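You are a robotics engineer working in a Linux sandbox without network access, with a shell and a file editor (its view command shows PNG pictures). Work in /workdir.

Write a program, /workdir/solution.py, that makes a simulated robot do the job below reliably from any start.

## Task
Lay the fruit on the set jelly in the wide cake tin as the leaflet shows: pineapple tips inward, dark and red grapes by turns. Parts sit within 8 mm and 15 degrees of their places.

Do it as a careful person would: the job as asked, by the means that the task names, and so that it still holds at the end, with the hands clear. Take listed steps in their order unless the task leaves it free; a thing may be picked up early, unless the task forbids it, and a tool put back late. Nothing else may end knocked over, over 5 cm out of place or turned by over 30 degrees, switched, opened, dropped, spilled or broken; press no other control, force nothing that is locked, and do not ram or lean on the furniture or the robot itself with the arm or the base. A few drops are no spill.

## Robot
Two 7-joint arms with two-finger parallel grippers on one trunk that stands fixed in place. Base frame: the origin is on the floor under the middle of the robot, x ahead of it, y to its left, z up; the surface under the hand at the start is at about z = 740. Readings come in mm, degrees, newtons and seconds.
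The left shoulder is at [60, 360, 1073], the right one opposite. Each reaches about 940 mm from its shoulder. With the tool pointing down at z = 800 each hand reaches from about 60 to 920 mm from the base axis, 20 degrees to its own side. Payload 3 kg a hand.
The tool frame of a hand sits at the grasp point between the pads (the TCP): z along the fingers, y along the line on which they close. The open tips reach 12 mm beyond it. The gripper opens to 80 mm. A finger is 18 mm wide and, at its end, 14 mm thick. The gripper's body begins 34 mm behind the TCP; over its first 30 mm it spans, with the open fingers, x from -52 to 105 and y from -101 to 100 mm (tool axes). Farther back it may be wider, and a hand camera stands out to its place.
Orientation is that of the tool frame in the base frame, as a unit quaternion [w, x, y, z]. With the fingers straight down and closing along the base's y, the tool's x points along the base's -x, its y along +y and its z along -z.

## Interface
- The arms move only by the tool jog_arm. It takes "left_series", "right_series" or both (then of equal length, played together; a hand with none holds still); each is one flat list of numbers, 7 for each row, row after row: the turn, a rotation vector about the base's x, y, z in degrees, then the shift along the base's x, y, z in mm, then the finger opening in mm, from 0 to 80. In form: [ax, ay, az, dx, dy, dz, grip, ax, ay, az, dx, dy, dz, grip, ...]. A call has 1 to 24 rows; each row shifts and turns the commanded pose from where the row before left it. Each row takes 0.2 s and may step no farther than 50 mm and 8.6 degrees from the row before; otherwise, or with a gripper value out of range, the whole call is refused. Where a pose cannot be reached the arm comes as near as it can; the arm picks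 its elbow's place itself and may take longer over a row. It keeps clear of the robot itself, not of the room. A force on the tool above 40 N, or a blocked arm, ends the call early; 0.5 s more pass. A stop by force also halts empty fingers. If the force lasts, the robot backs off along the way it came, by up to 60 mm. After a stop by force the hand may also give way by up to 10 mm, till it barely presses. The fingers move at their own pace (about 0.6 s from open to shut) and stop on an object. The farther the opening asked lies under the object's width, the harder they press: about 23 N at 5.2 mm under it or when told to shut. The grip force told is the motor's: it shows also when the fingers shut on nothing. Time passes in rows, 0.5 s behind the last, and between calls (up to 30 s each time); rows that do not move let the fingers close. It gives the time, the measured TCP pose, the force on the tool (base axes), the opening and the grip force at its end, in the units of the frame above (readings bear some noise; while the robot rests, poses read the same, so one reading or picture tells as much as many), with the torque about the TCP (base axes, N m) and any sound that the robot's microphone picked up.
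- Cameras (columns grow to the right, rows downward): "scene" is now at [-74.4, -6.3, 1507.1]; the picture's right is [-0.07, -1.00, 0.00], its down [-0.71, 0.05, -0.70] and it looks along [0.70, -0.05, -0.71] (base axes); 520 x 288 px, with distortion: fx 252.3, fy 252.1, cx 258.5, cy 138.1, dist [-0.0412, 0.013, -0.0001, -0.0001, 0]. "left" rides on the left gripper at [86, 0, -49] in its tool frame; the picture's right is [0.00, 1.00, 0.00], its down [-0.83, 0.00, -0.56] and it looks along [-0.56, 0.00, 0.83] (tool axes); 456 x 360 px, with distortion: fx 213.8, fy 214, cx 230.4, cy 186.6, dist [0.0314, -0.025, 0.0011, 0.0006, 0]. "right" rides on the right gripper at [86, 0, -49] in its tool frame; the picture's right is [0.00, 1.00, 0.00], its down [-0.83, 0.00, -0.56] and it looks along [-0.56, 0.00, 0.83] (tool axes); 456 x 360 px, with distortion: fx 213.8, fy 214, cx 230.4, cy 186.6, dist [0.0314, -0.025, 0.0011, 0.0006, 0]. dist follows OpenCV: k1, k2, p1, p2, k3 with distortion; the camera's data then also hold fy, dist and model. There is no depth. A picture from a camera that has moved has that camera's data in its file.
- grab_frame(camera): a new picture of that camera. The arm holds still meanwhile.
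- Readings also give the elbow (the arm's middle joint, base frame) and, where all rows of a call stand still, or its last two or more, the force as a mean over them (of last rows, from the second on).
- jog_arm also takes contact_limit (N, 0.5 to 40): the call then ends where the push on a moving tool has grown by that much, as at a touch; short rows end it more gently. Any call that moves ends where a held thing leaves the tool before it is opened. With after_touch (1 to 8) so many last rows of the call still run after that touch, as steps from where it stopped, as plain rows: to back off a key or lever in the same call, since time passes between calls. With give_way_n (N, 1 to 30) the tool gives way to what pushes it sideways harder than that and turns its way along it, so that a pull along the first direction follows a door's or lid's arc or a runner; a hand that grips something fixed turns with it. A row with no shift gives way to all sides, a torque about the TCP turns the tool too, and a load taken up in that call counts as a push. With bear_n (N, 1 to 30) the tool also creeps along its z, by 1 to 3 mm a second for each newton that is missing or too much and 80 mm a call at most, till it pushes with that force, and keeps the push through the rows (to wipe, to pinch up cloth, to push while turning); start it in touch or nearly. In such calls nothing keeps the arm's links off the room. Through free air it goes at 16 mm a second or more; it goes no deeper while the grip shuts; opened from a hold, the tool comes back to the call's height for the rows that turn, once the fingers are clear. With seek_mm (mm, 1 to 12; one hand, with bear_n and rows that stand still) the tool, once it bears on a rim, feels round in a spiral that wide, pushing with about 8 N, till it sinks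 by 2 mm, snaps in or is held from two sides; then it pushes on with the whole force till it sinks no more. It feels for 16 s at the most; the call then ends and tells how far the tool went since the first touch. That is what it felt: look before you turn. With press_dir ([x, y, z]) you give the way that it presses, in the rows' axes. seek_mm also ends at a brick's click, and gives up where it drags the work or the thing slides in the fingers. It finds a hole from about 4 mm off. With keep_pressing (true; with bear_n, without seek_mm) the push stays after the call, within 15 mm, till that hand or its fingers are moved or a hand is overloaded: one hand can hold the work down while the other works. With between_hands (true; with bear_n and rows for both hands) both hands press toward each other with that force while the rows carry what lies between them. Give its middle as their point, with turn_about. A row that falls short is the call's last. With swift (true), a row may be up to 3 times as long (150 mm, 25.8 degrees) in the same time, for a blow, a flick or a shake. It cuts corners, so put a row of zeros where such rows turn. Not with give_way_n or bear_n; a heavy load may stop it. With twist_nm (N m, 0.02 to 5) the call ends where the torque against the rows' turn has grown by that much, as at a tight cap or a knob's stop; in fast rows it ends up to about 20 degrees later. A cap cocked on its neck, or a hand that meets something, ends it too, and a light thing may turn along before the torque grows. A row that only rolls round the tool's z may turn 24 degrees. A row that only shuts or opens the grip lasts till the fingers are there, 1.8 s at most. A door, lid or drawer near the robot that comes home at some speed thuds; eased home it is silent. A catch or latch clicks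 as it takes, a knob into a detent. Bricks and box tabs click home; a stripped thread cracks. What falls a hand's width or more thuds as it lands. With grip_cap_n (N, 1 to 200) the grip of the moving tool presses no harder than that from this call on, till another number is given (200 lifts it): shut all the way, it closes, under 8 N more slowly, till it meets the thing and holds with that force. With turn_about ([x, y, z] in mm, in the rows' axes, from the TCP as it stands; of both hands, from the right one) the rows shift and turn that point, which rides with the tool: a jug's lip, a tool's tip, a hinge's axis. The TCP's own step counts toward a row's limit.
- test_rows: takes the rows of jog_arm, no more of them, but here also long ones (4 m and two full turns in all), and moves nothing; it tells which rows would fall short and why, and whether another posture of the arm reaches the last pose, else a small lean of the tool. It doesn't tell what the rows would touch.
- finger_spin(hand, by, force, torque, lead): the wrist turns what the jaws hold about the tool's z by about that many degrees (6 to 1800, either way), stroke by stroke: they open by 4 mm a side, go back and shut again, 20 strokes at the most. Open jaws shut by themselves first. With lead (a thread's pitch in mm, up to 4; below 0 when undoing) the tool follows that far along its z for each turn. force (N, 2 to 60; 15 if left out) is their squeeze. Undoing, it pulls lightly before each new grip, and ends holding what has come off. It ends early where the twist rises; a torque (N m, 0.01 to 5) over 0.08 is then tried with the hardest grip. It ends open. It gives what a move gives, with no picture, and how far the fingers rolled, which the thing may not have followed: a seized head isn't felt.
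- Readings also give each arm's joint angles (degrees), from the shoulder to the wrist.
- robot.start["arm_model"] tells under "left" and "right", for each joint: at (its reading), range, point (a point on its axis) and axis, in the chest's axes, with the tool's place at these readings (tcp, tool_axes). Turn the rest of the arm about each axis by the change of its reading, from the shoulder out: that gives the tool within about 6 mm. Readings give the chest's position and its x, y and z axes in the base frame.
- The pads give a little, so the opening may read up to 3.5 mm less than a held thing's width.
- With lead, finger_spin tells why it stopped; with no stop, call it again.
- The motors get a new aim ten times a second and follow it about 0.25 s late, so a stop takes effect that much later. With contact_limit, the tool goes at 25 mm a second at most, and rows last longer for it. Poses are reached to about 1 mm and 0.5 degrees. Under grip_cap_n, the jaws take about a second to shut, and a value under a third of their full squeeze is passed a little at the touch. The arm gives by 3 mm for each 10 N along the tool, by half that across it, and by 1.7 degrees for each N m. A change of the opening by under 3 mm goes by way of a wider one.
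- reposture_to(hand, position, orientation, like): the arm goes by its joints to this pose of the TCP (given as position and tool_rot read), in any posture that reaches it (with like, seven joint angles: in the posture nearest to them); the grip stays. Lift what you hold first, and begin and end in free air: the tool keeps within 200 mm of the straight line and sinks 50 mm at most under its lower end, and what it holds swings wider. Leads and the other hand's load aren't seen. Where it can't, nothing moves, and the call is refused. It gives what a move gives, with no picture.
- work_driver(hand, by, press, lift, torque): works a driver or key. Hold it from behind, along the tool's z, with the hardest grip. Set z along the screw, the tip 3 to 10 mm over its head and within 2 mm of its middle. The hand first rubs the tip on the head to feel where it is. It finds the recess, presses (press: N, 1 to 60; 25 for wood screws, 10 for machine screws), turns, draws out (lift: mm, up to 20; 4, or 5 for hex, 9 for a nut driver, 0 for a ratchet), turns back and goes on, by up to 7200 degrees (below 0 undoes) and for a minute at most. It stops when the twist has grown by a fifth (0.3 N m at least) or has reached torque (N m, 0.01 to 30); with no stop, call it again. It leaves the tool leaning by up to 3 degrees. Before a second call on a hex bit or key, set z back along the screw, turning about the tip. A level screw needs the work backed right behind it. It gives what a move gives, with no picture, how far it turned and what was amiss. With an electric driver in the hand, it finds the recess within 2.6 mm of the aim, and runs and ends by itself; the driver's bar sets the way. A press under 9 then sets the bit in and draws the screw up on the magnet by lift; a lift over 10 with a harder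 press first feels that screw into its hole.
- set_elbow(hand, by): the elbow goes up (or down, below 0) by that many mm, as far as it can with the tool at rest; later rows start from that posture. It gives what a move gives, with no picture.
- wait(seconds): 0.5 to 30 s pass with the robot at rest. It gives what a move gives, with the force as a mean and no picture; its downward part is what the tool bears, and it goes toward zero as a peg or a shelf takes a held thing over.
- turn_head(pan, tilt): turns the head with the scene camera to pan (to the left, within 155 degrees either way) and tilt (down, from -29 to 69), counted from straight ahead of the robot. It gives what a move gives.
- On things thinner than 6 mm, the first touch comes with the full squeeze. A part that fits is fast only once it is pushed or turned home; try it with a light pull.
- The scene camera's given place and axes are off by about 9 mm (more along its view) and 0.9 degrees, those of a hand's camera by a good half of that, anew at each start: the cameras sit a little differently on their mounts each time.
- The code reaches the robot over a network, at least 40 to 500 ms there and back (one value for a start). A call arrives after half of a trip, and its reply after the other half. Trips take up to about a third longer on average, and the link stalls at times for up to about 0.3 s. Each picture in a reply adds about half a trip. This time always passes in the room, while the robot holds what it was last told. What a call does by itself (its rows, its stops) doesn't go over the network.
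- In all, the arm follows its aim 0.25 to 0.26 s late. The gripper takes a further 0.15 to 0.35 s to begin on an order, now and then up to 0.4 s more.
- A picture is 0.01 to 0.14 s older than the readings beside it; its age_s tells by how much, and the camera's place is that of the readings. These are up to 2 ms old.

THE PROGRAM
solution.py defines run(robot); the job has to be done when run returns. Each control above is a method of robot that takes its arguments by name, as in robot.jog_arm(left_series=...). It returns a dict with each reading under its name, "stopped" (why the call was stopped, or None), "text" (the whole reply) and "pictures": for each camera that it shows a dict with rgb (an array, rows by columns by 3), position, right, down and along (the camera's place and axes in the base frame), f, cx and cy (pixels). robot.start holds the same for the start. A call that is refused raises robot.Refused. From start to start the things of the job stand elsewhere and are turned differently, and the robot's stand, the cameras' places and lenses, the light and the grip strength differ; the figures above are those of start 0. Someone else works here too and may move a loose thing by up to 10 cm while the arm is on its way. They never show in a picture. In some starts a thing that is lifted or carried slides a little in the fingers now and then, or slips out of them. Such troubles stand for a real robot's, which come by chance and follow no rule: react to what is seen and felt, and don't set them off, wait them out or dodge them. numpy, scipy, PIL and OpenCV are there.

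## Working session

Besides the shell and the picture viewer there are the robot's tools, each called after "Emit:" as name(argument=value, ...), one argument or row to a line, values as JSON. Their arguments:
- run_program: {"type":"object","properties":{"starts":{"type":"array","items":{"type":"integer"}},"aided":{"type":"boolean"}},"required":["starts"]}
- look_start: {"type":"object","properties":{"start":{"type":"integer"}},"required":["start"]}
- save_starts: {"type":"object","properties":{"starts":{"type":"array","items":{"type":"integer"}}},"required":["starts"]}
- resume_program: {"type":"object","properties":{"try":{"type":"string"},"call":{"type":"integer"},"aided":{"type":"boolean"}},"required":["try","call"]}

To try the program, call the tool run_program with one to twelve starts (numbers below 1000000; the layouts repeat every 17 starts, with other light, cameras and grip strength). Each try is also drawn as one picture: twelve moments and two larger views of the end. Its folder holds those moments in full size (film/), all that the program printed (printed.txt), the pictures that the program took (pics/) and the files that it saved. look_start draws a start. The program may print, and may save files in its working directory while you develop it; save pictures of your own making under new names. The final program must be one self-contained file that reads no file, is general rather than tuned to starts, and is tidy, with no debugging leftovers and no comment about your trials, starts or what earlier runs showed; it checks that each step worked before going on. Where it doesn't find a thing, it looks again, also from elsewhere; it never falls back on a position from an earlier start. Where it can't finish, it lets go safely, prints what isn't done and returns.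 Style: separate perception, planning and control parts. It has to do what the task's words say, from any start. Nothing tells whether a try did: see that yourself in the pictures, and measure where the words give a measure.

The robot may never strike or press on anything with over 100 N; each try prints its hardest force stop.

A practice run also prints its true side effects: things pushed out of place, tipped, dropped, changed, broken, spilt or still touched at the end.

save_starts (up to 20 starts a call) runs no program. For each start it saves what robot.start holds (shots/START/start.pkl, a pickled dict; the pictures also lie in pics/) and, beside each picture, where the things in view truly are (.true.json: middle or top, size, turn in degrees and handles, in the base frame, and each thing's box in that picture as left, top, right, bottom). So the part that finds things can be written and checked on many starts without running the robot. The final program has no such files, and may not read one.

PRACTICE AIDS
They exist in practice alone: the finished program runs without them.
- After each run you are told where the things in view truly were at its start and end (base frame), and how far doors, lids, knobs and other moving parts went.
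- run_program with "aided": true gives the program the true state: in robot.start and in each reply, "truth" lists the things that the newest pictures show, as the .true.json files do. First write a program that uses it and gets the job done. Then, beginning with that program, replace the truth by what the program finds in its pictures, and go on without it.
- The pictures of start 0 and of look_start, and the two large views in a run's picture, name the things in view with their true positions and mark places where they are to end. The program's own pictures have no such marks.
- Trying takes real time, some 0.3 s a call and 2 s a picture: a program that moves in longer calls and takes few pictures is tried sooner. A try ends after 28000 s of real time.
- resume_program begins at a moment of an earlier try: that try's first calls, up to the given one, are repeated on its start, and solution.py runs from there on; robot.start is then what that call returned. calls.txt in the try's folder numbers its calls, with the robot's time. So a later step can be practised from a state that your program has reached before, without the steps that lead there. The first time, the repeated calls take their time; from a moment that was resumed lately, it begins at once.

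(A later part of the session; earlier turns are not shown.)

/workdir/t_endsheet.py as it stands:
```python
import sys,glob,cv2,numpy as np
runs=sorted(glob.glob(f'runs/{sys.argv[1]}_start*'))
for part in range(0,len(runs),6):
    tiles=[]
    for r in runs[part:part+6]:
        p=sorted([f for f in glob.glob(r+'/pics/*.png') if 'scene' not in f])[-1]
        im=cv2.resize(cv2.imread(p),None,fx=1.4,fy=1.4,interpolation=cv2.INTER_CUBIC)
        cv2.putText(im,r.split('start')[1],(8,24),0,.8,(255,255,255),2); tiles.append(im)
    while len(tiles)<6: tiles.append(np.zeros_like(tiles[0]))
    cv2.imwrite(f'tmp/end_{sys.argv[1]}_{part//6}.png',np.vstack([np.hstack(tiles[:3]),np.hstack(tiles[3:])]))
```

Emit:
run_program(
  starts=[2006,2007,2008,2009,2010,2011,2012,2013,2014,2015,2016,2017],
)

```text
start 2006: the program ran to its end; ended at 850 s after 479 calls; force stops 0; side effects: none; picture: runs/034_start2006/film.png
truly, at the start (base frame, mm): wide cake tin middle [636.0, 98.0, 759.0], turned -6.0 degrees; pineapple wedge middle [750.0, 385.0, 751.0], turned -155.0 degrees; kiwi round middle [720.0, -311.0, 746.0], turned -96.0 degrees; pineapple wedge middle [675.0, 350.0, 751.0], turned -84.0 degrees; kiwi round middle [838.0, -361.0, 746.0], turned 66.0 degrees; kiwi round middle [628.0, -345.0, 746.0], turned -127.0 degrees; pineapple wedge middle [523.0, 286.0, 747.0], turned 87.0 degrees; kiwi round middle [825.0, -5.0, 746.0], turned 113.0 degrees; pineapple wedge middle [819.0, 117.0, 747.0], turned -96.0 degrees; kiwi round middle [666.0, -181.0, 750.0], turned -72.0 degrees; pineapple wedge middle [762.0, 533.0, 747.0], turned 23.0 degrees; kiwi round middle [586.0, -212.0, 746.0], turned -131.0 degrees; dark grape half middle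 [576.0, 313.0, 748.0], turned 6.0 degrees; red grape half middle [838.0, -232.0, 752.0], turned -1.0 degrees; dark grape half middle [880.0, 279.0, 752.0], turned 65.0 degrees; red grape half middle [540.0, -129.0, 748.0], turned 159.0 degrees
truly, at the end (base frame, mm): wide cake tin middle [636.0, 98.0, 759.0], turned -6.0 degrees; pineapple wedge middle [561.0, 99.0, 763.0], turned 179.0 degrees; kiwi round middle [574.0, 64.0, 762.0], turned -67.0 degrees; pineapple wedge middle [600.0, 33.0, 763.0], turned -118.0 degrees; kiwi round middle [636.0, 171.0, 762.0], turned 126.0 degrees; pineapple wedge middle [673.0, 34.0, 763.0], turned -61.0 degrees; kiwi round middle [634.0, 26.0, 762.0], turned -127.0 degrees; pineapple wedge middle [673.0, 163.0, 763.0], turned 60.0 degrees; kiwi round middle [698.0, 133.0, 762.0], turned -157.0 degrees; pineapple wedge middle [601.0, 165.0, 763.0], turned 120.0 degrees; kiwi round middle [576.0, 133.0, 762.0], turned 18.0 degrees; pineapple wedge middle [712.0, 98.0, 763.0], turned -2.0 degrees; kiwi round middle [698.0, 61.0, 762.0], turned -81.0 degrees; dark grape half middle [573.0, 133.0, 776.0], turned 16.0 degrees; red grape half middle [636.0, 169.0, 776.0], turned 29.0 degrees; dark grape half middle [635.0, 24.0, 776.0], turned 65.0 degrees
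Looking again: the dark grape half does not show as expected.
The fruit lies in the tin as the leaflet shows.

start 2007: the program ran to its end; ended at 743 s after 460 calls; force stops 0; side effects: none; picture: runs/034_start2007/film.png
truly, at the start (base frame, mm): wide cake tin middle [635.0, 150.0, 759.0], turned -90.0 degrees; pineapple wedge middle [561.0, 596.0, 747.0], turned -124.0 degrees; kiwi round middle [452.0, 2.0, 746.0], turned -47.0 degrees; pineapple wedge middle [432.0, 480.0, 747.0], turned -141.0 degrees; kiwi round middle [670.0, -320.0, 746.0], turned 42.0 degrees; pineapple wedge middle [776.0, 356.0, 751.0], turned 165.0 degrees; kiwi round middle [762.0, -24.0, 750.0], turned 50.0 degrees; pineapple wedge middle [439.0, 340.0, 747.0], turned -92.0 degrees; kiwi round middle [642.0, -101.0, 750.0], turned 156.0 degrees; pineapple wedge middle [687.0, 601.0, 747.0], turned 88.0 degrees; kiwi round middle [774.0, -171.0, 750.0], turned -154.0 degrees; pineapple wedge middle [730.0, 422.0, 751.0], turned 18.0 degrees; kiwi round middle [498.0, -133.0, 746.0], turned 80.0 degrees; dark grape half middle [673.0, 506.0, 752.0], turned 64.0 degrees; red grape half middle [572.0, -36.0, 752.0], turned 104.0 degrees; dark grape half middle [550.0, 395.0, 752.0], turned 59.0 degrees
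truly, at the end (base frame, mm): wide cake tin middle [635.0, 150.0, 759.0], turned -90.0 degrees; pineapple wedge middle [597.0, 84.0, 763.0], turned -121.0 degrees; kiwi round middle [573.0, 114.0, 762.0], turned -37.0 degrees; pineapple wedge middle [560.0, 151.0, 763.0], turned 179.0 degrees; kiwi round middle [572.0, 186.0, 762.0], turned 102.0 degrees; pineapple wedge middle [596.0, 215.0, 763.0], turned 121.0 degrees; kiwi round middle [698.0, 185.0, 762.0], turned -14.0 degrees; pineapple wedge middle [669.0, 85.0, 763.0], turned -58.0 degrees; kiwi round middle [633.0, 76.0, 762.0], turned -144.0 degrees; pineapple wedge middle [672.0, 214.0, 763.0], turned 61.0 degrees; kiwi round middle [696.0, 112.0, 762.0], turned -94.0 degrees; pineapple wedge middle [710.0, 150.0, 763.0], turned -2.0 degrees; kiwi round middle [635.0, 220.0, 762.0], turned 80.0 degrees; dark grape half middle [572.0, 186.0, 776.0], turned 54.0 degrees; red grape half middle [697.0, 115.0, 776.0], turned 73.0 degrees; dark grape half middle [634.0, 78.0, 776.0], turned 59.0 degrees
The fruit lies in the tin as the leaflet shows.

start 2008: the program ran to its end; ended at 716 s after 441 calls; force stops 0; side effects: none; picture: runs/034_start2008/film.png
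truly, at the start (base frame, mm): wide cake tin middle [652.0, 103.0, 759.0], turned -87.0 degrees; pineapple wedge middle [606.0, 536.0, 747.0], turned -41.0 degrees; kiwi round middle [564.0, -227.0, 750.0], turned 26.0 degrees; pineapple wedge middle [446.0, 362.0, 747.0], turned 52.0 degrees; kiwi round middle [436.0, -79.0, 746.0], turned -70.0 degrees; pineapple wedge middle [632.0, 352.0, 751.0], turned 35.0 degrees; kiwi round middle [660.0, -165.0, 750.0], turned 4.0 degrees; pineapple wedge middle [589.0, 419.0, 751.0], turned -90.0 degrees; kiwi round middle [603.0, -92.0, 750.0], turned 25.0 degrees; pineapple wedge middle [450.0, 430.0, 747.0], turned 137.0 degrees; kiwi round middle [634.0, -338.0, 746.0], turned 148.0 degrees; pineapple wedge middle [621.0, 289.0, 751.0], turned 127.0 degrees; kiwi round middle [868.0, -184.0, 746.0], turned 67.0 degrees; dark grape half middle [461.0, 162.0, 748.0], turned 21.0 degrees; red grape half middle [620.0, -228.0, 752.0], turned -21.0 degrees; dark grape half middle [908.0, 381.0, 748.0], turned -87.0 degrees
truly, at the end (base frame, mm): wide cake tin middle [652.0, 103.0, 759.0], turned -87.0 degrees; pineapple wedge middle [615.0, 37.0, 763.0], turned -120.0 degrees; kiwi round middle [591.0, 67.0, 762.0], turned -34.0 degrees; pineapple wedge middle [727.0, 104.0, 763.0], turned -1.0 degrees; kiwi round middle [654.0, 31.0, 762.0], turned -60.0 degrees; pineapple wedge middle [689.0, 167.0, 763.0], turned 60.0 degrees; kiwi round middle [715.0, 67.0, 762.0], turned 64.0 degrees; pineapple wedge middle [692.0, 37.0, 763.0], turned -61.0 degrees; kiwi round middle [591.0, 135.0, 762.0], turned 45.0 degrees; pineapple wedge middle [617.0, 169.0, 763.0], turned 118.0 degrees; kiwi round middle [651.0,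 174.0, 762.0], turned -92.0 degrees; pineapple wedge middle [576.0, 102.0, 763.0], turned 179.0 degrees; kiwi round middle [715.0, 138.0, 762.0], turned 146.0 degrees; dark grape half middle [591.0, 139.0, 776.0], turned 82.0 degrees; red grape half middle [655.0, 174.0, 776.0], turned 108.0 degrees; dark grape half middle [716.0, 137.0, 776.0], turned 119.0 degrees
The fruit lies in the tin as the leaflet shows.

start 2009: the program ran to its end; ended at 854 s after 456 calls; force stops 0; side effects: none; picture: runs/034_start2009/film.png
truly, at the start (base frame, mm): wide cake tin middle [650.0, 310.0, 759.0], turned -92.0 degrees; pineapple wedge middle [656.0, 741.0, 747.0], turned -30.0 degrees; kiwi round middle [558.0, -1.0, 750.0], turned -57.0 degrees; pineapple wedge middle [547.0, 771.0, 747.0], turned 30.0 degrees; kiwi round middle [430.0, 19.0, 746.0], turned 102.0 degrees; pineapple wedge middle [365.0, 470.0, 747.0], turned -150.0 degrees; kiwi round middle [758.0, -51.0, 750.0], turned -111.0 degrees; pineapple wedge middle [478.0, 355.0, 747.0], turned -126.0 degrees; kiwi round middle [607.0, -114.0, 746.0], turned 1.0 degrees; pineapple wedge middle [619.0, 647.0, 751.0], turned 95.0 degrees; kiwi round middle [764.0, 79.0, 750.0], turned -1.0 degrees; pineapple wedge middle [620.0, 566.0, 751.0], turned -8.0 degrees; kiwi round middle [667.0, 112.0, 750.0], turned -139.0 degrees; red grape half middle [484.0, 91.0, 748.0], turned -37.0 degrees; dark grape half middle [721.0, 736.0, 748.0], turned -68.0 degrees; red grape half middle [844.0, -4.0, 748.0], turned 27.0 degrees
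truly, at the end (base frame, mm): wide cake tin middle [650.0, 310.0, 759.0], turned -92.0 degrees; pineapple wedge middle [612.0, 374.0, 763.0], turned 119.0 degrees; kiwi round middle [712.0, 273.0, 762.0], turned 13.0 degrees; pineapple wedge middle [726.0, 307.0, 763.0], turned 3.0 degrees; kiwi round middle [588.0, 345.0, 762.0], turned 93.0 degrees; pineapple wedge middle [613.0, 243.0, 763.0], turned -120.0 degrees; kiwi round middle [652.0, 380.0, 762.0], turned -112.0 degrees; pineapple wedge middle [573.0, 309.0, 763.0], turned -179.0 degrees; kiwi round middle [588.0, 273.0, 762.0], turned 1.0 degrees; pineapple wedge middle [689.0, 373.0, 763.0], turned 60.0 degrees; kiwi round middle [651.0, 237.0, 762.0], turned -21.0 degrees; pineapple wedge middle [688.0, 243.0, 763.0], turned -59.0 degrees; kiwi round middle [712.0, 346.0, 762.0], turned -78.0 degrees; dark grape half middle [712.0, 346.0, 776.0], turned -10.0 degrees; red grape half middle [714.0, 273.0, 776.0], turned -28.0 degrees; dark grape half middle [586.0, 345.0, 776.0], turned -48.0 degrees
Looking again: the pineapple wedge does not show as expected.
Looking again: the pineapple wedge does not show as expected.
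Looking again: the pineapple wedge does not show as expected.
The fruit lies in the tin as the leaflet shows.

start 2010: the program ran to its end; ended at 847 s after 477 calls; force stops 0; side effects: none; picture: runs/034_start2010/film.png
truly, at the start (base frame, mm): wide cake tin middle [640.0, 159.0, 759.0], turned -94.0 degrees; pineapple wedge middle [473.0, 140.0, 747.0], turned -79.0 degrees; kiwi round middle [461.0, -33.0, 746.0], turned -51.0 degrees; pineapple wedge middle [540.0, 353.0, 751.0], turned 80.0 degrees; kiwi round middle [743.0, -30.0, 750.0], turned -122.0 degrees; pineapple wedge middle [555.0, 430.0, 751.0], turned -86.0 degrees; kiwi round middle [785.0, -290.0, 746.0], turned -63.0 degrees; pineapple wedge middle [445.0, 486.0, 747.0], turned 15.0 degrees; kiwi round middle [492.0, -184.0, 746.0], turned 162.0 degrees; pineapple wedge middle [693.0, 492.0, 751.0], turned 175.0 degrees; kiwi round middle [572.0, -78.0, 750.0], turned 24.0 degrees; pineapple wedge middle [595.0, 352.0, 751.0], turned -47.0 degrees; kiwi round middle [676.0, -277.0, 746.0], turned 67.0 degrees; red grape half middle [604.0, -17.0, 752.0], turned 71.0 degrees; dark grape half middle [735.0, 390.0, 752.0], turned -3.0 degrees; red grape half middle [786.0, -188.0, 752.0], turned -62.0 degrees
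truly, at the end (base frame, mm): wide cake tin middle [642.0, 159.0, 759.0], turned -94.0 degrees; pineapple wedge middle [603.0, 95.0, 763.0], turned -120.0 degrees; kiwi round middle [641.0, 232.0, 762.0], turned -70.0 degrees; pineapple wedge middle [568.0, 158.0, 763.0], turned 176.0 degrees; kiwi round middle [703.0, 192.0, 762.0], turned -123.0 degrees; pineapple wedge middle [681.0, 224.0, 763.0], turned 59.0 degrees; kiwi round middle [578.0, 193.0, 762.0], turned -3.0 degrees; pineapple wedge middle [716.0, 160.0, 763.0], turned -1.0 degrees; kiwi round middle [639.0, 88.0, 762.0], turned 142.0 degrees; pineapple wedge middle [604.0, 225.0, 763.0], turned 120.0 degrees; kiwi round middle [704.0, 125.0, 762.0], turned 54.0 degrees; pineapple wedge middle [679.0, 94.0, 763.0], turned -60.0 degrees; kiwi round middle [580.0, 123.0, 762.0], turned 127.0 degrees; dark grape half middle [580.0, 196.0, 776.0], turned -106.0 degrees; red grape half middle [581.0, 123.0, 776.0], turned 70.0 degrees; dark grape half middle [641.0, 86.0, 776.0], turned -43.0 degrees
Looking again: the pineapple wedge does not show as expected.
Looking again: the pineapple wedge does not show as expected.
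Looking again: it is not sure how the pineapple wedge lies.
The fruit lies in the tin as the leaflet shows.

start 2011: the program ran to its end; ended at 823 s after 495 calls; force stops 0; side effects: none; picture: runs/034_start2011/film.png
truly, at the start (base frame, mm): wide cake tin middle [664.0, 205.0, 759.0], turned -87.0 degrees; pineapple wedge middle [746.0, 455.0, 751.0], turned 48.0 degrees; kiwi round middle [646.0, -66.0, 750.0], turned -93.0 degrees; pineapple wedge middle [656.0, 500.0, 751.0], turned -29.0 degrees; kiwi round middle [552.0, -155.0, 750.0], turned 141.0 degrees; pineapple wedge middle [466.0, 451.0, 747.0], turned -173.0 degrees; kiwi round middle [626.0, -284.0, 746.0], turned 124.0 degrees; pineapple wedge middle [678.0, 412.0, 751.0], turned -8.0 degrees; kiwi round middle [709.0, 20.0, 750.0], turned -20.0 degrees; pineapple wedge middle [593.0, 522.0, 751.0], turned 117.0 degrees; kiwi round middle [428.0, -118.0, 746.0], turned 92.0 degrees; pineapple wedge middle [894.0, 499.0, 747.0], turned -15.0 degrees; kiwi round middle [838.0, -92.0, 746.0], turned -52.0 degrees; dark grape half middle [665.0, 638.0, 748.0], turned -74.0 degrees; red grape half middle [656.0, -212.0, 748.0], turned -6.0 degrees; red grape half middle [757.0, -60.0, 752.0], turned 135.0 degrees
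truly, at the end (base frame, mm): wide cake tin middle [664.0, 205.0, 759.0], turned -87.0 degrees; pineapple wedge middle [627.0, 140.0, 763.0], turned -121.0 degrees; kiwi round middle [727.0, 169.0, 762.0], turned -123.0 degrees; pineapple wedge middle [703.0, 139.0, 763.0], turned -61.0 degrees; kiwi round middle [664.0, 277.0, 762.0], turned 141.0 degrees; pineapple wedge middle [588.0, 206.0, 763.0], turned -180.0 degrees; kiwi round middle [603.0, 170.0, 762.0], turned 94.0 degrees; pineapple wedge middle [702.0, 270.0, 763.0], turned 59.0 degrees; kiwi round middle [666.0, 132.0, 762.0], turned 39.0 degrees; pineapple wedge middle [741.0, 206.0, 763.0], turned -1.0 degrees; kiwi round middle [603.0, 240.0, 762.0], turned 91.0 degrees; pineapple wedge middle [628.0, 269.0, 763.0], turned 120.0 degrees; kiwi round middle [726.0, 242.0, 762.0], turned -87.0 degrees; dark grape half middle [665.0, 133.0, 776.0], turned -84.0 degrees; red grape half middle [666.0, 277.0, 776.0], turned 33.0 degrees; dark grape half middle [728.0, 242.0, 776.0], turned -137.0 degrees
Looking again: the pineapple wedge does not show as expected.
Looking again: the pineapple wedge does not show as expected.
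Looking again: the pineapple wedge does not show as expected.
The fruit lies in the tin as the leaflet shows.

start 2012: the program ran to its end; ended at 793 s after 434 calls; force stops 0; side effects: none; picture: runs/034_start2012/film.png
truly, at the start (base frame, mm): wide cake tin middle [604.0, 57.0, 759.0], turned -90.0 degrees; pineapple wedge middle [671.0, 470.0, 747.0], turned 11.0 degrees; kiwi round middle [723.0, -386.0, 746.0], turned -69.0 degrees; pineapple wedge middle [458.0, 311.0, 747.0], turned -52.0 degrees; kiwi round middle [768.0, -304.0, 750.0], turned 58.0 degrees; pineapple wedge middle [776.0, 239.0, 751.0], turned 51.0 degrees; kiwi round middle [445.0, -95.0, 746.0], turned 82.0 degrees; pineapple wedge middle [546.0, 484.0, 747.0], turned 2.0 degrees; kiwi round middle [756.0, -124.0, 750.0], turned -18.0 degrees; pineapple wedge middle [912.0, 299.0, 747.0], turned -86.0 degrees; kiwi round middle [611.0, -145.0, 750.0], turned 66.0 degrees; pineapple wedge middle [799.0, 446.0, 747.0], turned 135.0 degrees; kiwi round middle [608.0, -227.0, 750.0], turned -33.0 degrees; dark grape half middle [603.0, 257.0, 752.0], turned 175.0 degrees; red grape half middle [497.0, -174.0, 748.0], turned 140.0 degrees; dark grape half middle [831.0, 348.0, 748.0], turned -88.0 degrees
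truly, at the end (base frame, mm): wide cake tin middle [607.0, 59.0, 759.0], turned -90.0 degrees; pineapple wedge middle [643.0, 122.0, 763.0], turned 58.0 degrees; kiwi round middle [671.0, 22.0, 762.0], turned -38.0 degrees; pineapple wedge middle [643.0, -7.0, 763.0], turned -61.0 degrees; kiwi round middle [604.0, 132.0, 762.0], turned -2.0 degrees; pineapple wedge middle [570.0, -9.0, 763.0], turned -120.0 degrees; kiwi round middle [607.0, -13.0, 762.0], turned 153.0 degrees; pineapple wedge middle [682.0, 59.0, 763.0], turned -1.0 degrees; kiwi round middle [668.0, 96.0, 762.0], turned -79.0 degrees; pineapple wedge middle [530.0, 55.0, 763.0], turned 179.0 degrees; kiwi round middle [545.0, 22.0, 762.0], turned 98.0 degrees; pineapple wedge middle [568.0, 120.0, 763.0], turned 119.0 degrees; kiwi round middle [543.0, 95.0, 762.0], turned -3.0 degrees; dark grape half middle [543.0, 94.0, 776.0], turned -134.0 degrees; red grape half middle [608.0, 132.0, 776.0], turned 141.0 degrees; dark grape half middle [669.0, 97.0, 776.0], turned -99.0 degrees
The fruit lies in the tin as the leaflet shows.

start 2013: the program ran to its end; ended at 787 s after 504 calls; force stops 0; side effects: none; picture: runs/034_start2013/film.png
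truly, at the start (base frame, mm): wide cake tin middle [641.0, 58.0, 759.0], turned -92.0 degrees; pineapple wedge middle [670.0, 479.0, 747.0], turned 156.0 degrees; kiwi round middle [575.0, -215.0, 750.0], turned -90.0 degrees; pineapple wedge middle [493.0, 497.0, 747.0], turned -29.0 degrees; kiwi round middle [553.0, -138.0, 750.0], turned 103.0 degrees; pineapple wedge middle [575.0, 515.0, 747.0], turned 62.0 degrees; kiwi round middle [676.0, -233.0, 750.0], turned 109.0 degrees; pineapple wedge middle [551.0, 397.0, 751.0], turned -113.0 degrees; kiwi round middle [408.0, -342.0, 746.0], turned 47.0 degrees; pineapple wedge middle [498.0, 327.0, 747.0], turned -101.0 degrees; kiwi round middle [776.0, -146.0, 750.0], turned 174.0 degrees; pineapple wedge middle [737.0, 296.0, 751.0], turned 87.0 degrees; kiwi round middle [679.0, -139.0, 750.0], turned 150.0 degrees; dark grape half middle [844.0, 378.0, 748.0], turned 96.0 degrees; red grape half middle [484.0, -8.0, 748.0], turned -150.0 degrees; dark grape half middle [613.0, 283.0, 752.0], turned -64.0 degrees
truly, at the end (base frame, mm): wide cake tin middle [641.0, 58.0, 759.0], turned -92.0 degrees; pineapple wedge middle [567.0, 57.0, 763.0], turned 179.0 degrees; kiwi round middle [639.0, 130.0, 762.0], turned -78.0 degrees; pineapple wedge middle [678.0, -9.0, 763.0], turned -59.0 degrees; kiwi round middle [578.0, 95.0, 762.0], turned 43.0 degrees; pineapple wedge middle [678.0, 124.0, 763.0], turned 60.0 degrees; kiwi round middle [703.0, 23.0, 762.0], turned 170.0 degrees; pineapple wedge middle [601.0, 123.0, 763.0], turned 119.0 degrees; kiwi round middle [640.0, -16.0, 762.0], turned 77.0 degrees; pineapple wedge middle [602.0, -8.0, 763.0], turned -119.0 degrees; kiwi round middle [703.0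, 95.0, 762.0], turned -136.0 degrees; pineapple wedge middle [715.0, 56.0, 763.0], turned -1.0 degrees; kiwi round middle [576.0, 24.0, 762.0], turned -180.0 degrees; dark grape half middle [578.0, 94.0, 776.0], turned 145.0 degrees; red grape half middle [703.0, 22.0, 776.0], turned -150.0 degrees; dark grape half middle [641.0, -16.0, 776.0], turned -55.0 degrees
Looking again: the pineapple wedge has slipped out.
Looking again: the pineapple wedge does not show as expected.
Looking again: the fingers did not get the pineapple wedge.
The fruit lies in the tin as the leaflet shows.

start 2014: the program ran to its end; ended at 807 s after 481 calls; force stops 0; side effects: none; picture: runs/034_start2014/film.png
truly, at the start (base frame, mm): wide cake tin middle [659.0, 84.0, 759.0], turned -90.0 degrees; pineapple wedge middle [478.0, 222.0, 747.0], turned -15.0 degrees; kiwi round middle [648.0, -106.0, 750.0], turned -21.0 degrees; pineapple wedge middle [618.0, 446.0, 751.0], turned -138.0 degrees; kiwi round middle [664.0, -222.0, 750.0], turned 34.0 degrees; pineapple wedge middle [592.0, 510.0, 747.0], turned 85.0 degrees; kiwi round middle [760.0, -101.0, 750.0], turned -78.0 degrees; pineapple wedge middle [576.0, 356.0, 751.0], turned 164.0 degrees; kiwi round middle [439.0, -63.0, 746.0], turned -46.0 degrees; pineapple wedge middle [448.0, 439.0, 747.0], turned 162.0 degrees; kiwi round middle [651.0, -414.0, 746.0], turned -73.0 degrees; pineapple wedge middle [857.0, 505.0, 747.0], turned -179.0 degrees; kiwi round middle [919.0, -171.0, 746.0], turned -145.0 degrees; dark grape half middle [670.0, 337.0, 752.0], turned 106.0 degrees; red grape half middle [748.0, -230.0, 752.0], turned -124.0 degrees; dark grape half middle [721.0, 442.0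, 752.0], turned -58.0 degrees
truly, at the end (base frame, mm): wide cake tin middle [659.0, 83.0, 759.0], turned -90.0 degrees; pineapple wedge middle [736.0, 83.0, 763.0], turned 0.0 degrees; kiwi round middle [723.0, 119.0, 762.0], turned -10.0 degrees; pineapple wedge middle [698.0, 16.0, 763.0], turned -61.0 degrees; kiwi round middle [722.0, 48.0, 762.0], turned 64.0 degrees; pineapple wedge middle [697.0, 149.0, 763.0], turned 60.0 degrees; kiwi round middle [594.0, 49.0, 762.0], turned 12.0 degrees; pineapple wedge middle [585.0, 84.0, 763.0], turned 179.0 degrees; kiwi round middle [658.0, 12.0, 762.0], turned -46.0 degrees; pineapple wedge middle [621.0, 151.0, 763.0], turned 118.0 degrees; kiwi round middle [598.0, 118.0, 762.0], turned -11.0 degrees; pineapple wedge middle [622.0, 19.0, 763.0], turned -121.0 degrees; kiwi round middle [659.0, 157.0, 762.0], turned -75.0 degrees; dark grape half middle [660.0, 11.0, 776.0], turned 107.0 degrees; red grape half middle [597.0, 48.0, 776.0], turned -174.0 degrees; dark grape half middle [722.0, 119.0, 776.0], turned -29.0 degrees
Looking again: the fingers did not get the pineapple wedge.
Looking again: the pineapple wedge does not show as expected.
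The fruit lies in the tin as the leaflet shows.

start 2015: the program ran to its end; ended at 717 s after 461 calls; force stops 0; side effects: none; picture: runs/034_start2015/film.png
truly, at the start (base frame, mm): wide cake tin middle [625.0, 88.0, 759.0], turned -90.0 degrees; pineapple wedge middle [420.0, 439.0, 747.0], turned -123.0 degrees; kiwi round middle [546.0, -219.0, 750.0], turned -156.0 degrees; pineapple wedge middle [480.0, 444.0, 747.0], turned 117.0 degrees; kiwi round middle [887.0, -174.0, 746.0], turned 142.0 degrees; pineapple wedge middle [555.0, 416.0, 751.0], turned -151.0 degrees; kiwi round middle [622.0, -169.0, 750.0], turned 52.0 degrees; pineapple wedge middle [463.0, 372.0, 747.0], turned 55.0 degrees; kiwi round middle [761.0, -79.0, 750.0], turned 44.0 degrees; pineapple wedge middle [614.0, 367.0, 751.0], turned 116.0 degrees; kiwi round middle [726.0, -248.0, 750.0], turned 31.0 degrees; pineapple wedge middle [863.0, 536.0, 747.0], turned -116.0 degrees; kiwi round middle [456.0, -187.0, 746.0], turned -78.0 degrees; dark grape half middle [676.0, 558.0, 748.0], turned -117.0 degrees; red grape half middle [670.0, -106.0, 752.0], turned -13.0 degrees; dark grape half middle [750.0, 432.0, 752.0], turned 7.0 degrees
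truly, at the end (base frame, mm): wide cake tin middle [624.0, 87.0, 759.0], turned -90.0 degrees; pineapple wedge middle [588.0, 23.0, 763.0], turned -120.0 degrees; kiwi round middle [562.0, 123.0, 762.0], turned -126.0 degrees; pineapple wedge middle [547.0, 86.0, 763.0], turned -179.0 degrees; kiwi round middle [622.0, 16.0, 762.0], turned -136.0 degrees; pineapple wedge middle [662.0, 23.0, 763.0], turned -60.0 degrees; kiwi round middle [560.0, 52.0, 762.0], turned 52.0 degrees; pineapple wedge middle [663.0, 154.0, 763.0], turned 60.0 degrees; kiwi round middle [687.0, 50.0, 762.0], turned 73.0 degrees; pineapple wedge middle [586.0, 153.0, 763.0], turned 120.0 degrees; kiwi round middle [623.0, 160.0, 762.0], turned 143.0 degrees; pineapple wedge middle [701.0, 85.0, 763.0], turned 1.0 degrees; kiwi round middle [686.0, 122.0, 762.0], turned -68.0 degrees; dark grape half middle [561.0, 123.0, 776.0], turned -87.0 degrees; red grape half middle [685.0, 51.0, 776.0], turned -13.0 degrees; dark grape half middle [626.0, 17.0, 776.0], turned 8.0 degrees
Looking again: the pineapple wedge does not show as expected.
Looking again: the red grape half does not show as expected.
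The fruit lies in the tin as the leaflet shows.

start 2016: the program ran to its end; ended at 936 s after 584 calls; force stops 0; side effects: none; picture: runs/034_start2016/film.png
truly, at the start (base frame, mm): wide cake tin middle [647.0, 191.0, 759.0], turned -92.0 degrees; pineapple wedge middle [751.0, 431.0, 751.0], turned 49.0 degrees; kiwi round middle [437.0, 7.0, 746.0], turned 150.0 degrees; pineapple wedge middle [504.0, 377.0, 747.0], turned 123.0 degrees; kiwi round middle [430.0, -158.0, 746.0], turned 177.0 degrees; pineapple wedge middle [447.0, 339.0, 747.0], turned 73.0 degrees; kiwi round middle [546.0, -220.0, 746.0], turned 91.0 degrees; pineapple wedge middle [656.0, 485.0, 751.0], turned 67.0 degrees; kiwi round middle [595.0, -23.0, 750.0], turned -168.0 degrees; pineapple wedge middle [691.0, 650.0, 747.0], turned 38.0 degrees; kiwi round middle [662.0, -80.0, 750.0], turned 14.0 degrees; kiwi round middle [822.0, -92.0, 746.0], turned -10.0 degrees; dark grape half middle [561.0, 482.0, 752.0], turned 82.0 degrees; red grape half middle [724.0, 19.0, 752.0], turned -60.0 degrees; dark grape half middle [867.0, 595.0, 748.0], turned 94.0 degrees; red grape half middle [743.0, -128.0, 752.0], turned 128.0 degrees
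truly, at the end (base frame, mm): wide cake tin middle [648.0, 191.0, 759.0], turned -93.0 degrees; pineapple wedge middle [612.0, 257.0, 763.0], turned 120.0 degrees; kiwi round middle [648.0, 118.0, 762.0], turned 150.0 degrees; pineapple wedge middle [572.0, 190.0, 763.0], turned 179.0 degrees; kiwi round middle [586.0, 227.0, 762.0], turned -133.0 degrees; pineapple wedge middle [724.0, 192.0, 763.0], turned 0.0 degrees; kiwi round middle [647.0, 263.0, 762.0], turned 43.0 degrees; pineapple wedge middle [686.0, 127.0, 763.0], turned -61.0 degrees; kiwi round middle [710.0, 227.0, 762.0], turned -137.0 degrees; pineapple wedge middle [685.0, 257.0, 763.0], turned 58.0 degrees; kiwi round middle [709.0, 154.0, 762.0], turned -17.0 degrees; pineapple wedge middle [609.0, 126.0, 763.0], turned -118.0 degrees; kiwi round middle [585.0, 156.0, 762.0], turned -60.0 degrees; dark grape half middle [647.0, 118.0, 776.0], turned 84.0 degrees; red grape half middle [585.0, 155.0, 776.0], turned -50.0 degrees; dark grape half middle [586.0, 227.0, 776.0], turned 93.0 degrees
Looking again: the pineapple wedge does not show as expected.
Looking again: the pineapple wedge does not show as expected.
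Looking again: the pineapple wedge does not show as expected.
Looking again: the pineapple wedge has slipped out.
Looking again: the pineapple wedge has slipped out.
Looking again: the pineapple wedge has slipped out.
Looking again: the kiwi round has slipped out.
Looking again: the kiwi round has slipped out.
The fruit lies in the tin as the leaflet shows.

start 2017: the program ran to its end; ended at 771 s after 473 calls; force stops 0; side effects: none; picture: runs/034_start2017/film.png
truly, at the start (base frame, mm): wide cake tin middle [650.0, 101.0, 759.0], turned 93.0 degrees; pineapple wedge middle [595.0, 290.0, 751.0], turned 44.0 degrees; kiwi round middle [802.0, -320.0, 746.0], turned 77.0 degrees; pineapple wedge middle [376.0, 343.0, 747.0], turned 128.0 degrees; kiwi round middle [461.0, -206.0, 746.0], turned 32.0 degrees; pineapple wedge middle [761.0, 276.0, 751.0], turned 16.0 degrees; kiwi round middle [480.0, -86.0, 746.0], turned -53.0 degrees; pineapple wedge middle [534.0, 506.0, 747.0], turned 33.0 degrees; kiwi round middle [613.0, -88.0, 750.0], turned 62.0 degrees; pineapple wedge middle [452.0, 381.0, 747.0], turned -59.0 degrees; kiwi round middle [712.0, -124.0, 750.0], turned -152.0 degrees; pineapple wedge middle [820.0, 514.0, 747.0], turned 47.0 degrees; kiwi round middle [769.0, -249.0, 750.0], turned 5.0 degrees; dark grape half middle [726.0, 529.0, 748.0], turned -14.0 degrees; red grape half middle [438.0, -2.0, 748.0], turned -50.0 degrees; dark grape half middle [638.0, 379.0, 752.0], turned 87.0 degrees
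truly, at the end (base frame, mm): wide cake tin middle [650.0, 101.0, 759.0], turned 93.0 degrees; pineapple wedge middle [575.0, 102.0, 763.0], turned 180.0 degrees; kiwi round middle [649.0, 29.0, 762.0], turned 107.0 degrees; pineapple wedge middle [611.0, 166.0, 763.0], turned 119.0 degrees; kiwi round middle [711.0, 64.0, 762.0], turned 21.0 degrees; pineapple wedge middle [613.0, 38.0, 763.0], turned -120.0 degrees; kiwi round middle [712.0, 136.0, 762.0], turned -63.0 degrees; pineapple wedge middle [728.0, 100.0, 763.0], turned 0.0 degrees; kiwi round middle [650.0, 173.0, 762.0], turned 131.0 degrees; pineapple wedge middle [687.0, 34.0, 763.0], turned -60.0 degrees; kiwi round middle [588.0, 64.0, 762.0], turned 177.0 degrees; pineapple wedge middle [686.0, 166.0, 763.0], turned 57.0 degrees; kiwi round middle [588.0, 138.0, 762.0], turned 65.0 degrees; dark grape half middle [711.0, 137.0, 776.0], turned 36.0 degrees; red grape half middle [715.0, 66.0, 776.0], turned -50.0 degrees; dark grape half middle [586.0, 136.0, 776.0], turned 147.0 degrees
Looking again: the fingers did not get the pineapple wedge.
Looking again: the kiwi round does not show as expected.
The fruit lies in the tin as the leaflet shows.
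```

```bash
cd /workdir; md5sum solution.py keep/solution_final_2315.py
python3 t_endsheet.py 034; OMP_NUM_THREADS=1 timeout 500 python3 t_endmeasure.py 034
```

```text
6b883528b599b3ce308a0938ea8d2a35  solution.py
6b883528b599b3ce308a0938ea8d2a35  keep/solution_final_2315.py
2006 cal=ok table=739.7 tin=[636.5  97.9] s=0.27 | straw 1.0 wedge 2.3/1.2deg kiwi 2.7 dark 2.2 red 3.7 | least support 0.66
2007 cal=ok table=739.6 tin=[634.7 149.5] s=0.26 | straw 2.7 wedge 3.7/4.7deg kiwi 2.8 dark 1.2 red 3.1 | least support 0.71
2008 cal=ok table=738.5 tin=[653.3 103.2] s=0.26 | straw 0.5 wedge 2.1/1.8deg kiwi 3.8 dark 1.5 red 2.7 | least support 0.71
2009 cal=ok table=739.9 tin=[649.5 309.3] s=0.29 | straw 0.2 wedge 2.3/3.1deg kiwi 2.9 dark 1.8 red 2.3 | least support 0.72
2010 cal=ok table=739.8 tin=[642.1 159.5] s=0.28 | straw 0.8 wedge 2.4/3.5deg kiwi 3.1 dark 1.1 red 1.9 | least support 0.72
2011 cal=ok table=739.9 tin=[664.7 205.3] s=0.27 | straw 2.3 wedge 2.4/0.7deg kiwi 2.5 dark 1.6 red 2.5 | least support 0.68
2012 cal=ok table=739.9 tin=[607.2  59.4] s=0.26 | straw 2.4 wedge 4.4/0.7deg kiwi 3.4 dark 2.4 red 1.3 | least support 0.73
2013 cal=ok table=740.1 tin=[639.9  56.7] s=0.26 | straw 1.0 wedge 2.0/3.0deg kiwi 3.1 dark 2.0 red 1.5 | least support 0.70
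2014 cal=ok table=740.1 tin=[659.4  83.2] s=0.25 | straw 0.4 wedge 2.5/2.1deg kiwi 2.8 dark 1.6 red 1.8 | least support 0.65
2015 cal=ok table=739.6 tin=[623.4  87. ] s=0.26 | straw 0.8 wedge 2.1/2.2deg kiwi 2.2 dark 3.1 red 1.4 | least support 0.67
2016 cal=ok table=739.7 tin=[648.1 191.1] s=0.27 | straw 1.3 wedge 2.2/1.3deg kiwi 1.4 dark 1.8 red 2.9 | least support 0.69
2017 cal=ok table=740.0 tin=[649.7 100.8] s=0.26 | straw 0.4 wedge 2.1/2.6deg kiwi 1.4 dark 2.3 red 2.2 | least support 0.73
```

View /workdir/tmp/end_034_0.png

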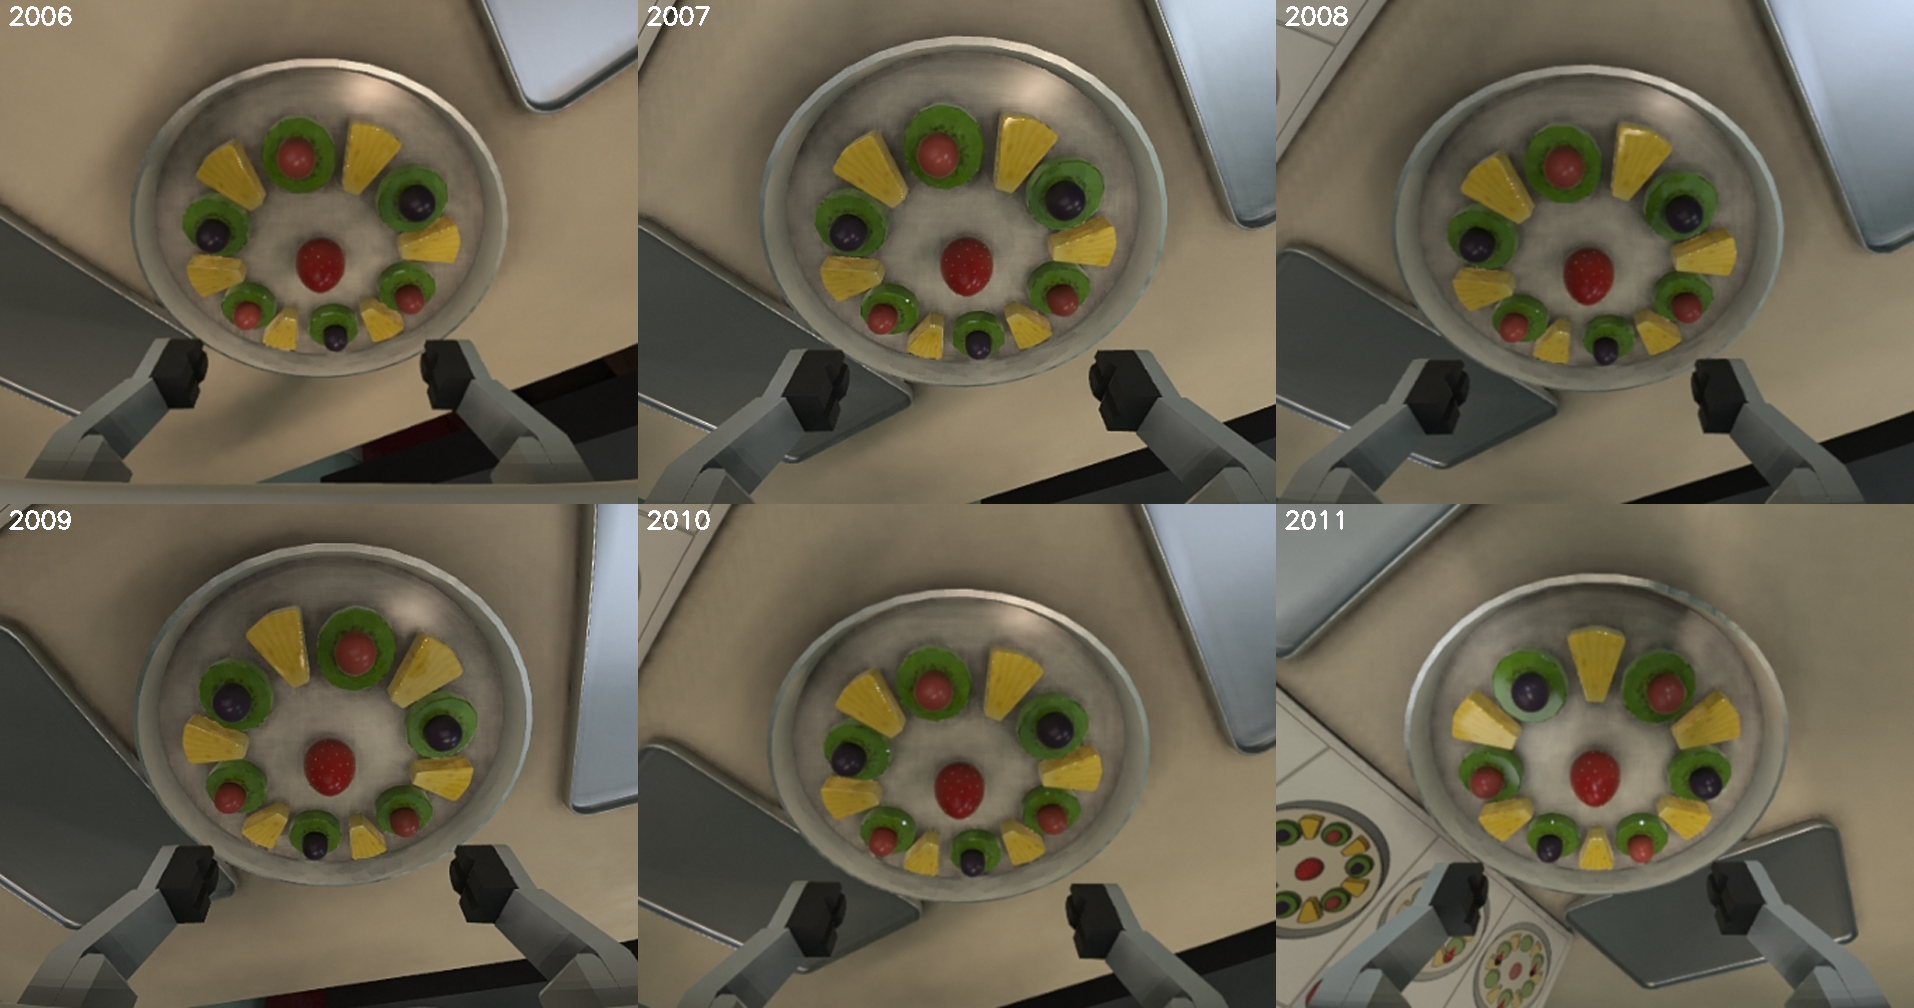

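View /workdir/tmp/end_034_1.png

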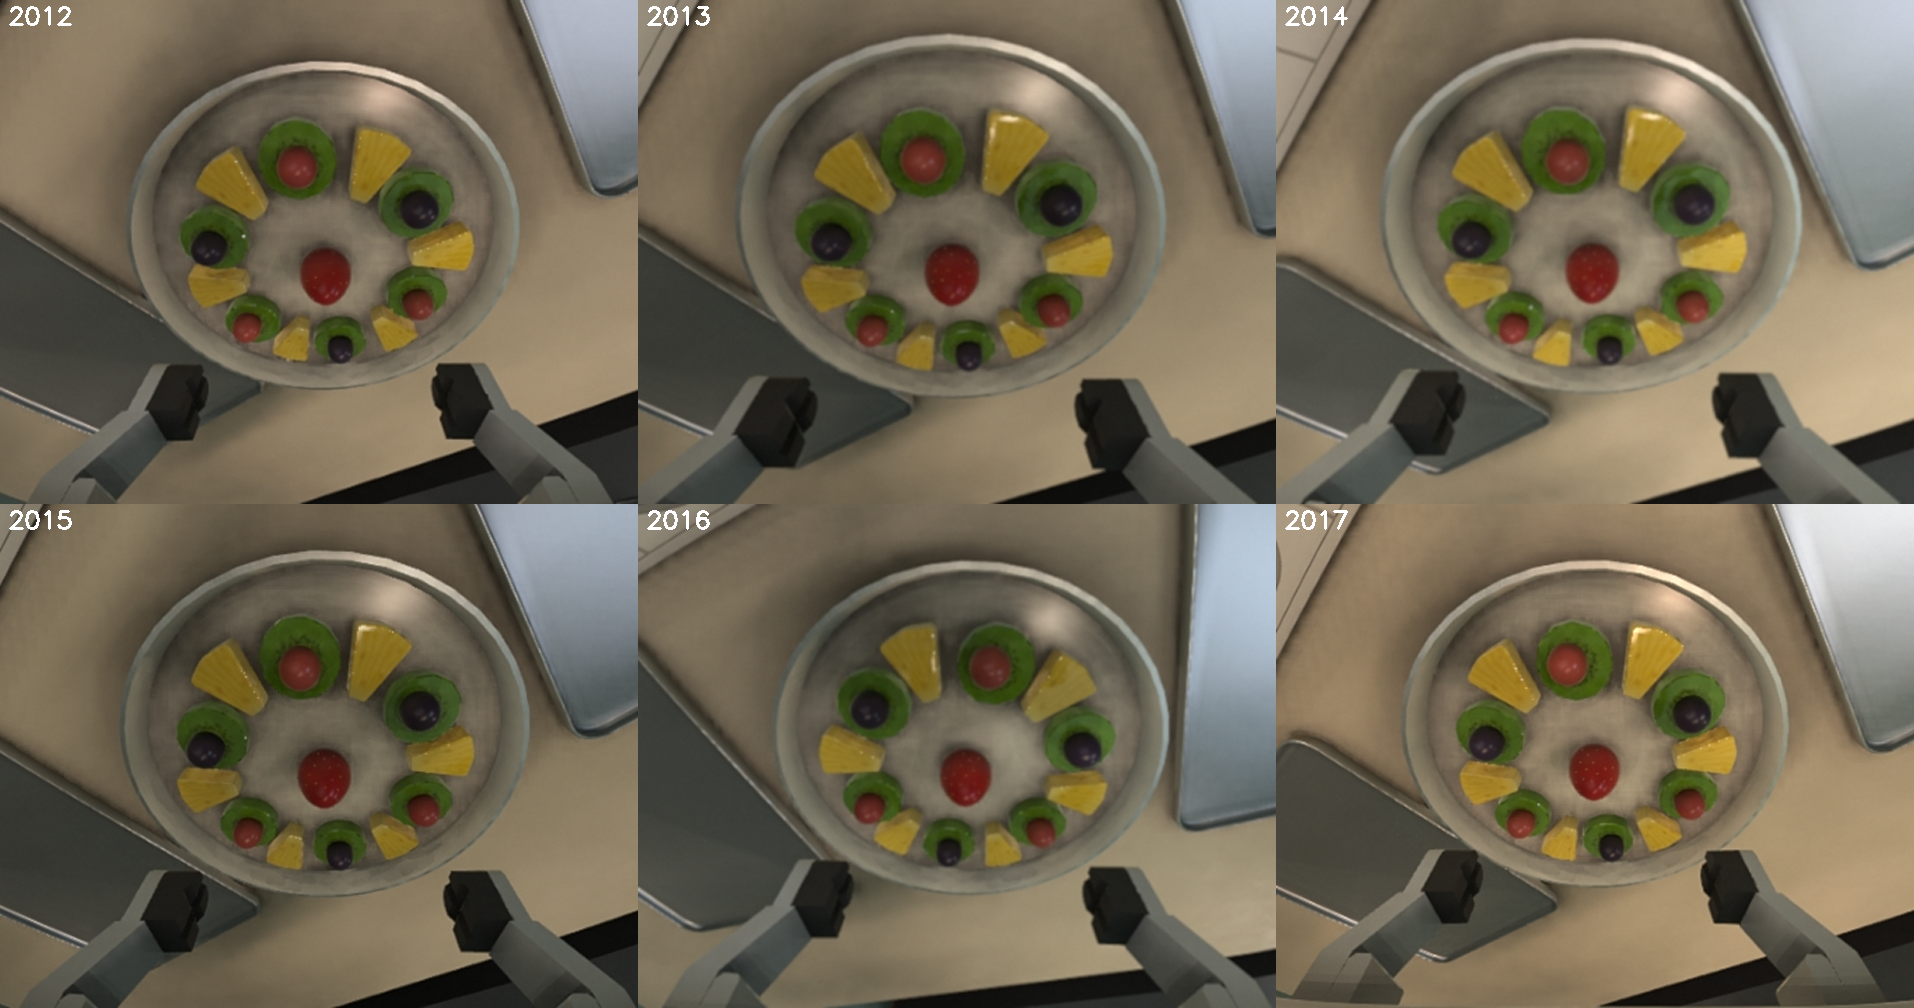

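Emit:
run_program(
  starts=[1036],
  aided=true,
)

```text
start 1036: the program ran to its end; ended at 787 s after 448 calls; force stops 0; side effects: none; picture: runs/035_start1036/film.png
truly, at the start (base frame, mm): wide cake tin middle [628.0, 147.0, 759.0], turned -90.0 degrees; pineapple wedge middle [372.0, 395.0, 747.0], turned -67.0 degrees; kiwi round middle [553.0, -112.0, 750.0], turned 92.0 degrees; pineapple wedge middle [626.0, 364.0, 751.0], turned -138.0 degrees; kiwi round middle [683.0, -166.0, 750.0], turned -23.0 degrees; pineapple wedge middle [854.0, 437.0, 747.0], turned 71.0 degrees; kiwi round middle [677.0, -61.0, 750.0], turned 102.0 degrees; pineapple wedge middle [483.0, 337.0, 747.0], turned 123.0 degrees; kiwi round middle [452.0, 26.0, 746.0], turned 86.0 degrees; pineapple wedge middle [594.0, 601.0, 747.0], turned -120.0 degrees; kiwi round middle [662.0, -312.0, 746.0], turned 25.0 degrees; pineapple wedge middle [475.0, 403.0, 747.0], turned 145.0 degrees; kiwi round middle [391.0, -113.0, 746.0], turned -50.0 degrees; dark grape half middle [736.0, 398.0, 752.0], turned 61.0 degrees; red grape half middle [456.0, -89.0, 748.0], turned 50.0 degrees; dark grape half middle [554.0, 479.0, 752.0], turned 37.0 degrees
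truly, at the end (base frame, mm): wide cake tin middle [628.0, 148.0, 759.0], turned -90.0 degrees; pineapple wedge middle [666.0, 82.0, 763.0], turned -61.0 degrees; kiwi round middle [629.0, 74.0, 762.0], turned 72.0 degrees; pineapple wedge middle [591.0, 84.0, 763.0], turned -122.0 degrees; kiwi round middle [630.0, 218.0, 762.0], turned -3.0 degrees; pineapple wedge middle [702.0, 146.0, 763.0], turned -1.0 degrees; kiwi round middle [690.0, 111.0, 762.0], turned 102.0 degrees; pineapple wedge middle [663.0, 211.0, 763.0], turned 60.0 degrees; kiwi round middle [566.0, 184.0, 762.0], turned 86.0 degrees; pineapple wedge middle [552.0, 150.0, 763.0], turned -179.0 degrees; kiwi round middle [690.0, 184.0, 762.0], turned -34.0 degrees; pineapple wedge middle [591.0, 212.0, 763.0], turned 122.0 degrees; kiwi round middle [566.0, 112.0, 762.0], turned -120.0 degrees; dark grape half middle [628.0, 77.0, 776.0], turned 61.0 degrees; red grape half middle [566.0, 113.0, 776.0], turned 50.0 degrees; dark grape half middle [564.0, 184.0, 776.0], turned 78.0 degrees
The fruit lies in the tin as the leaflet shows.
```

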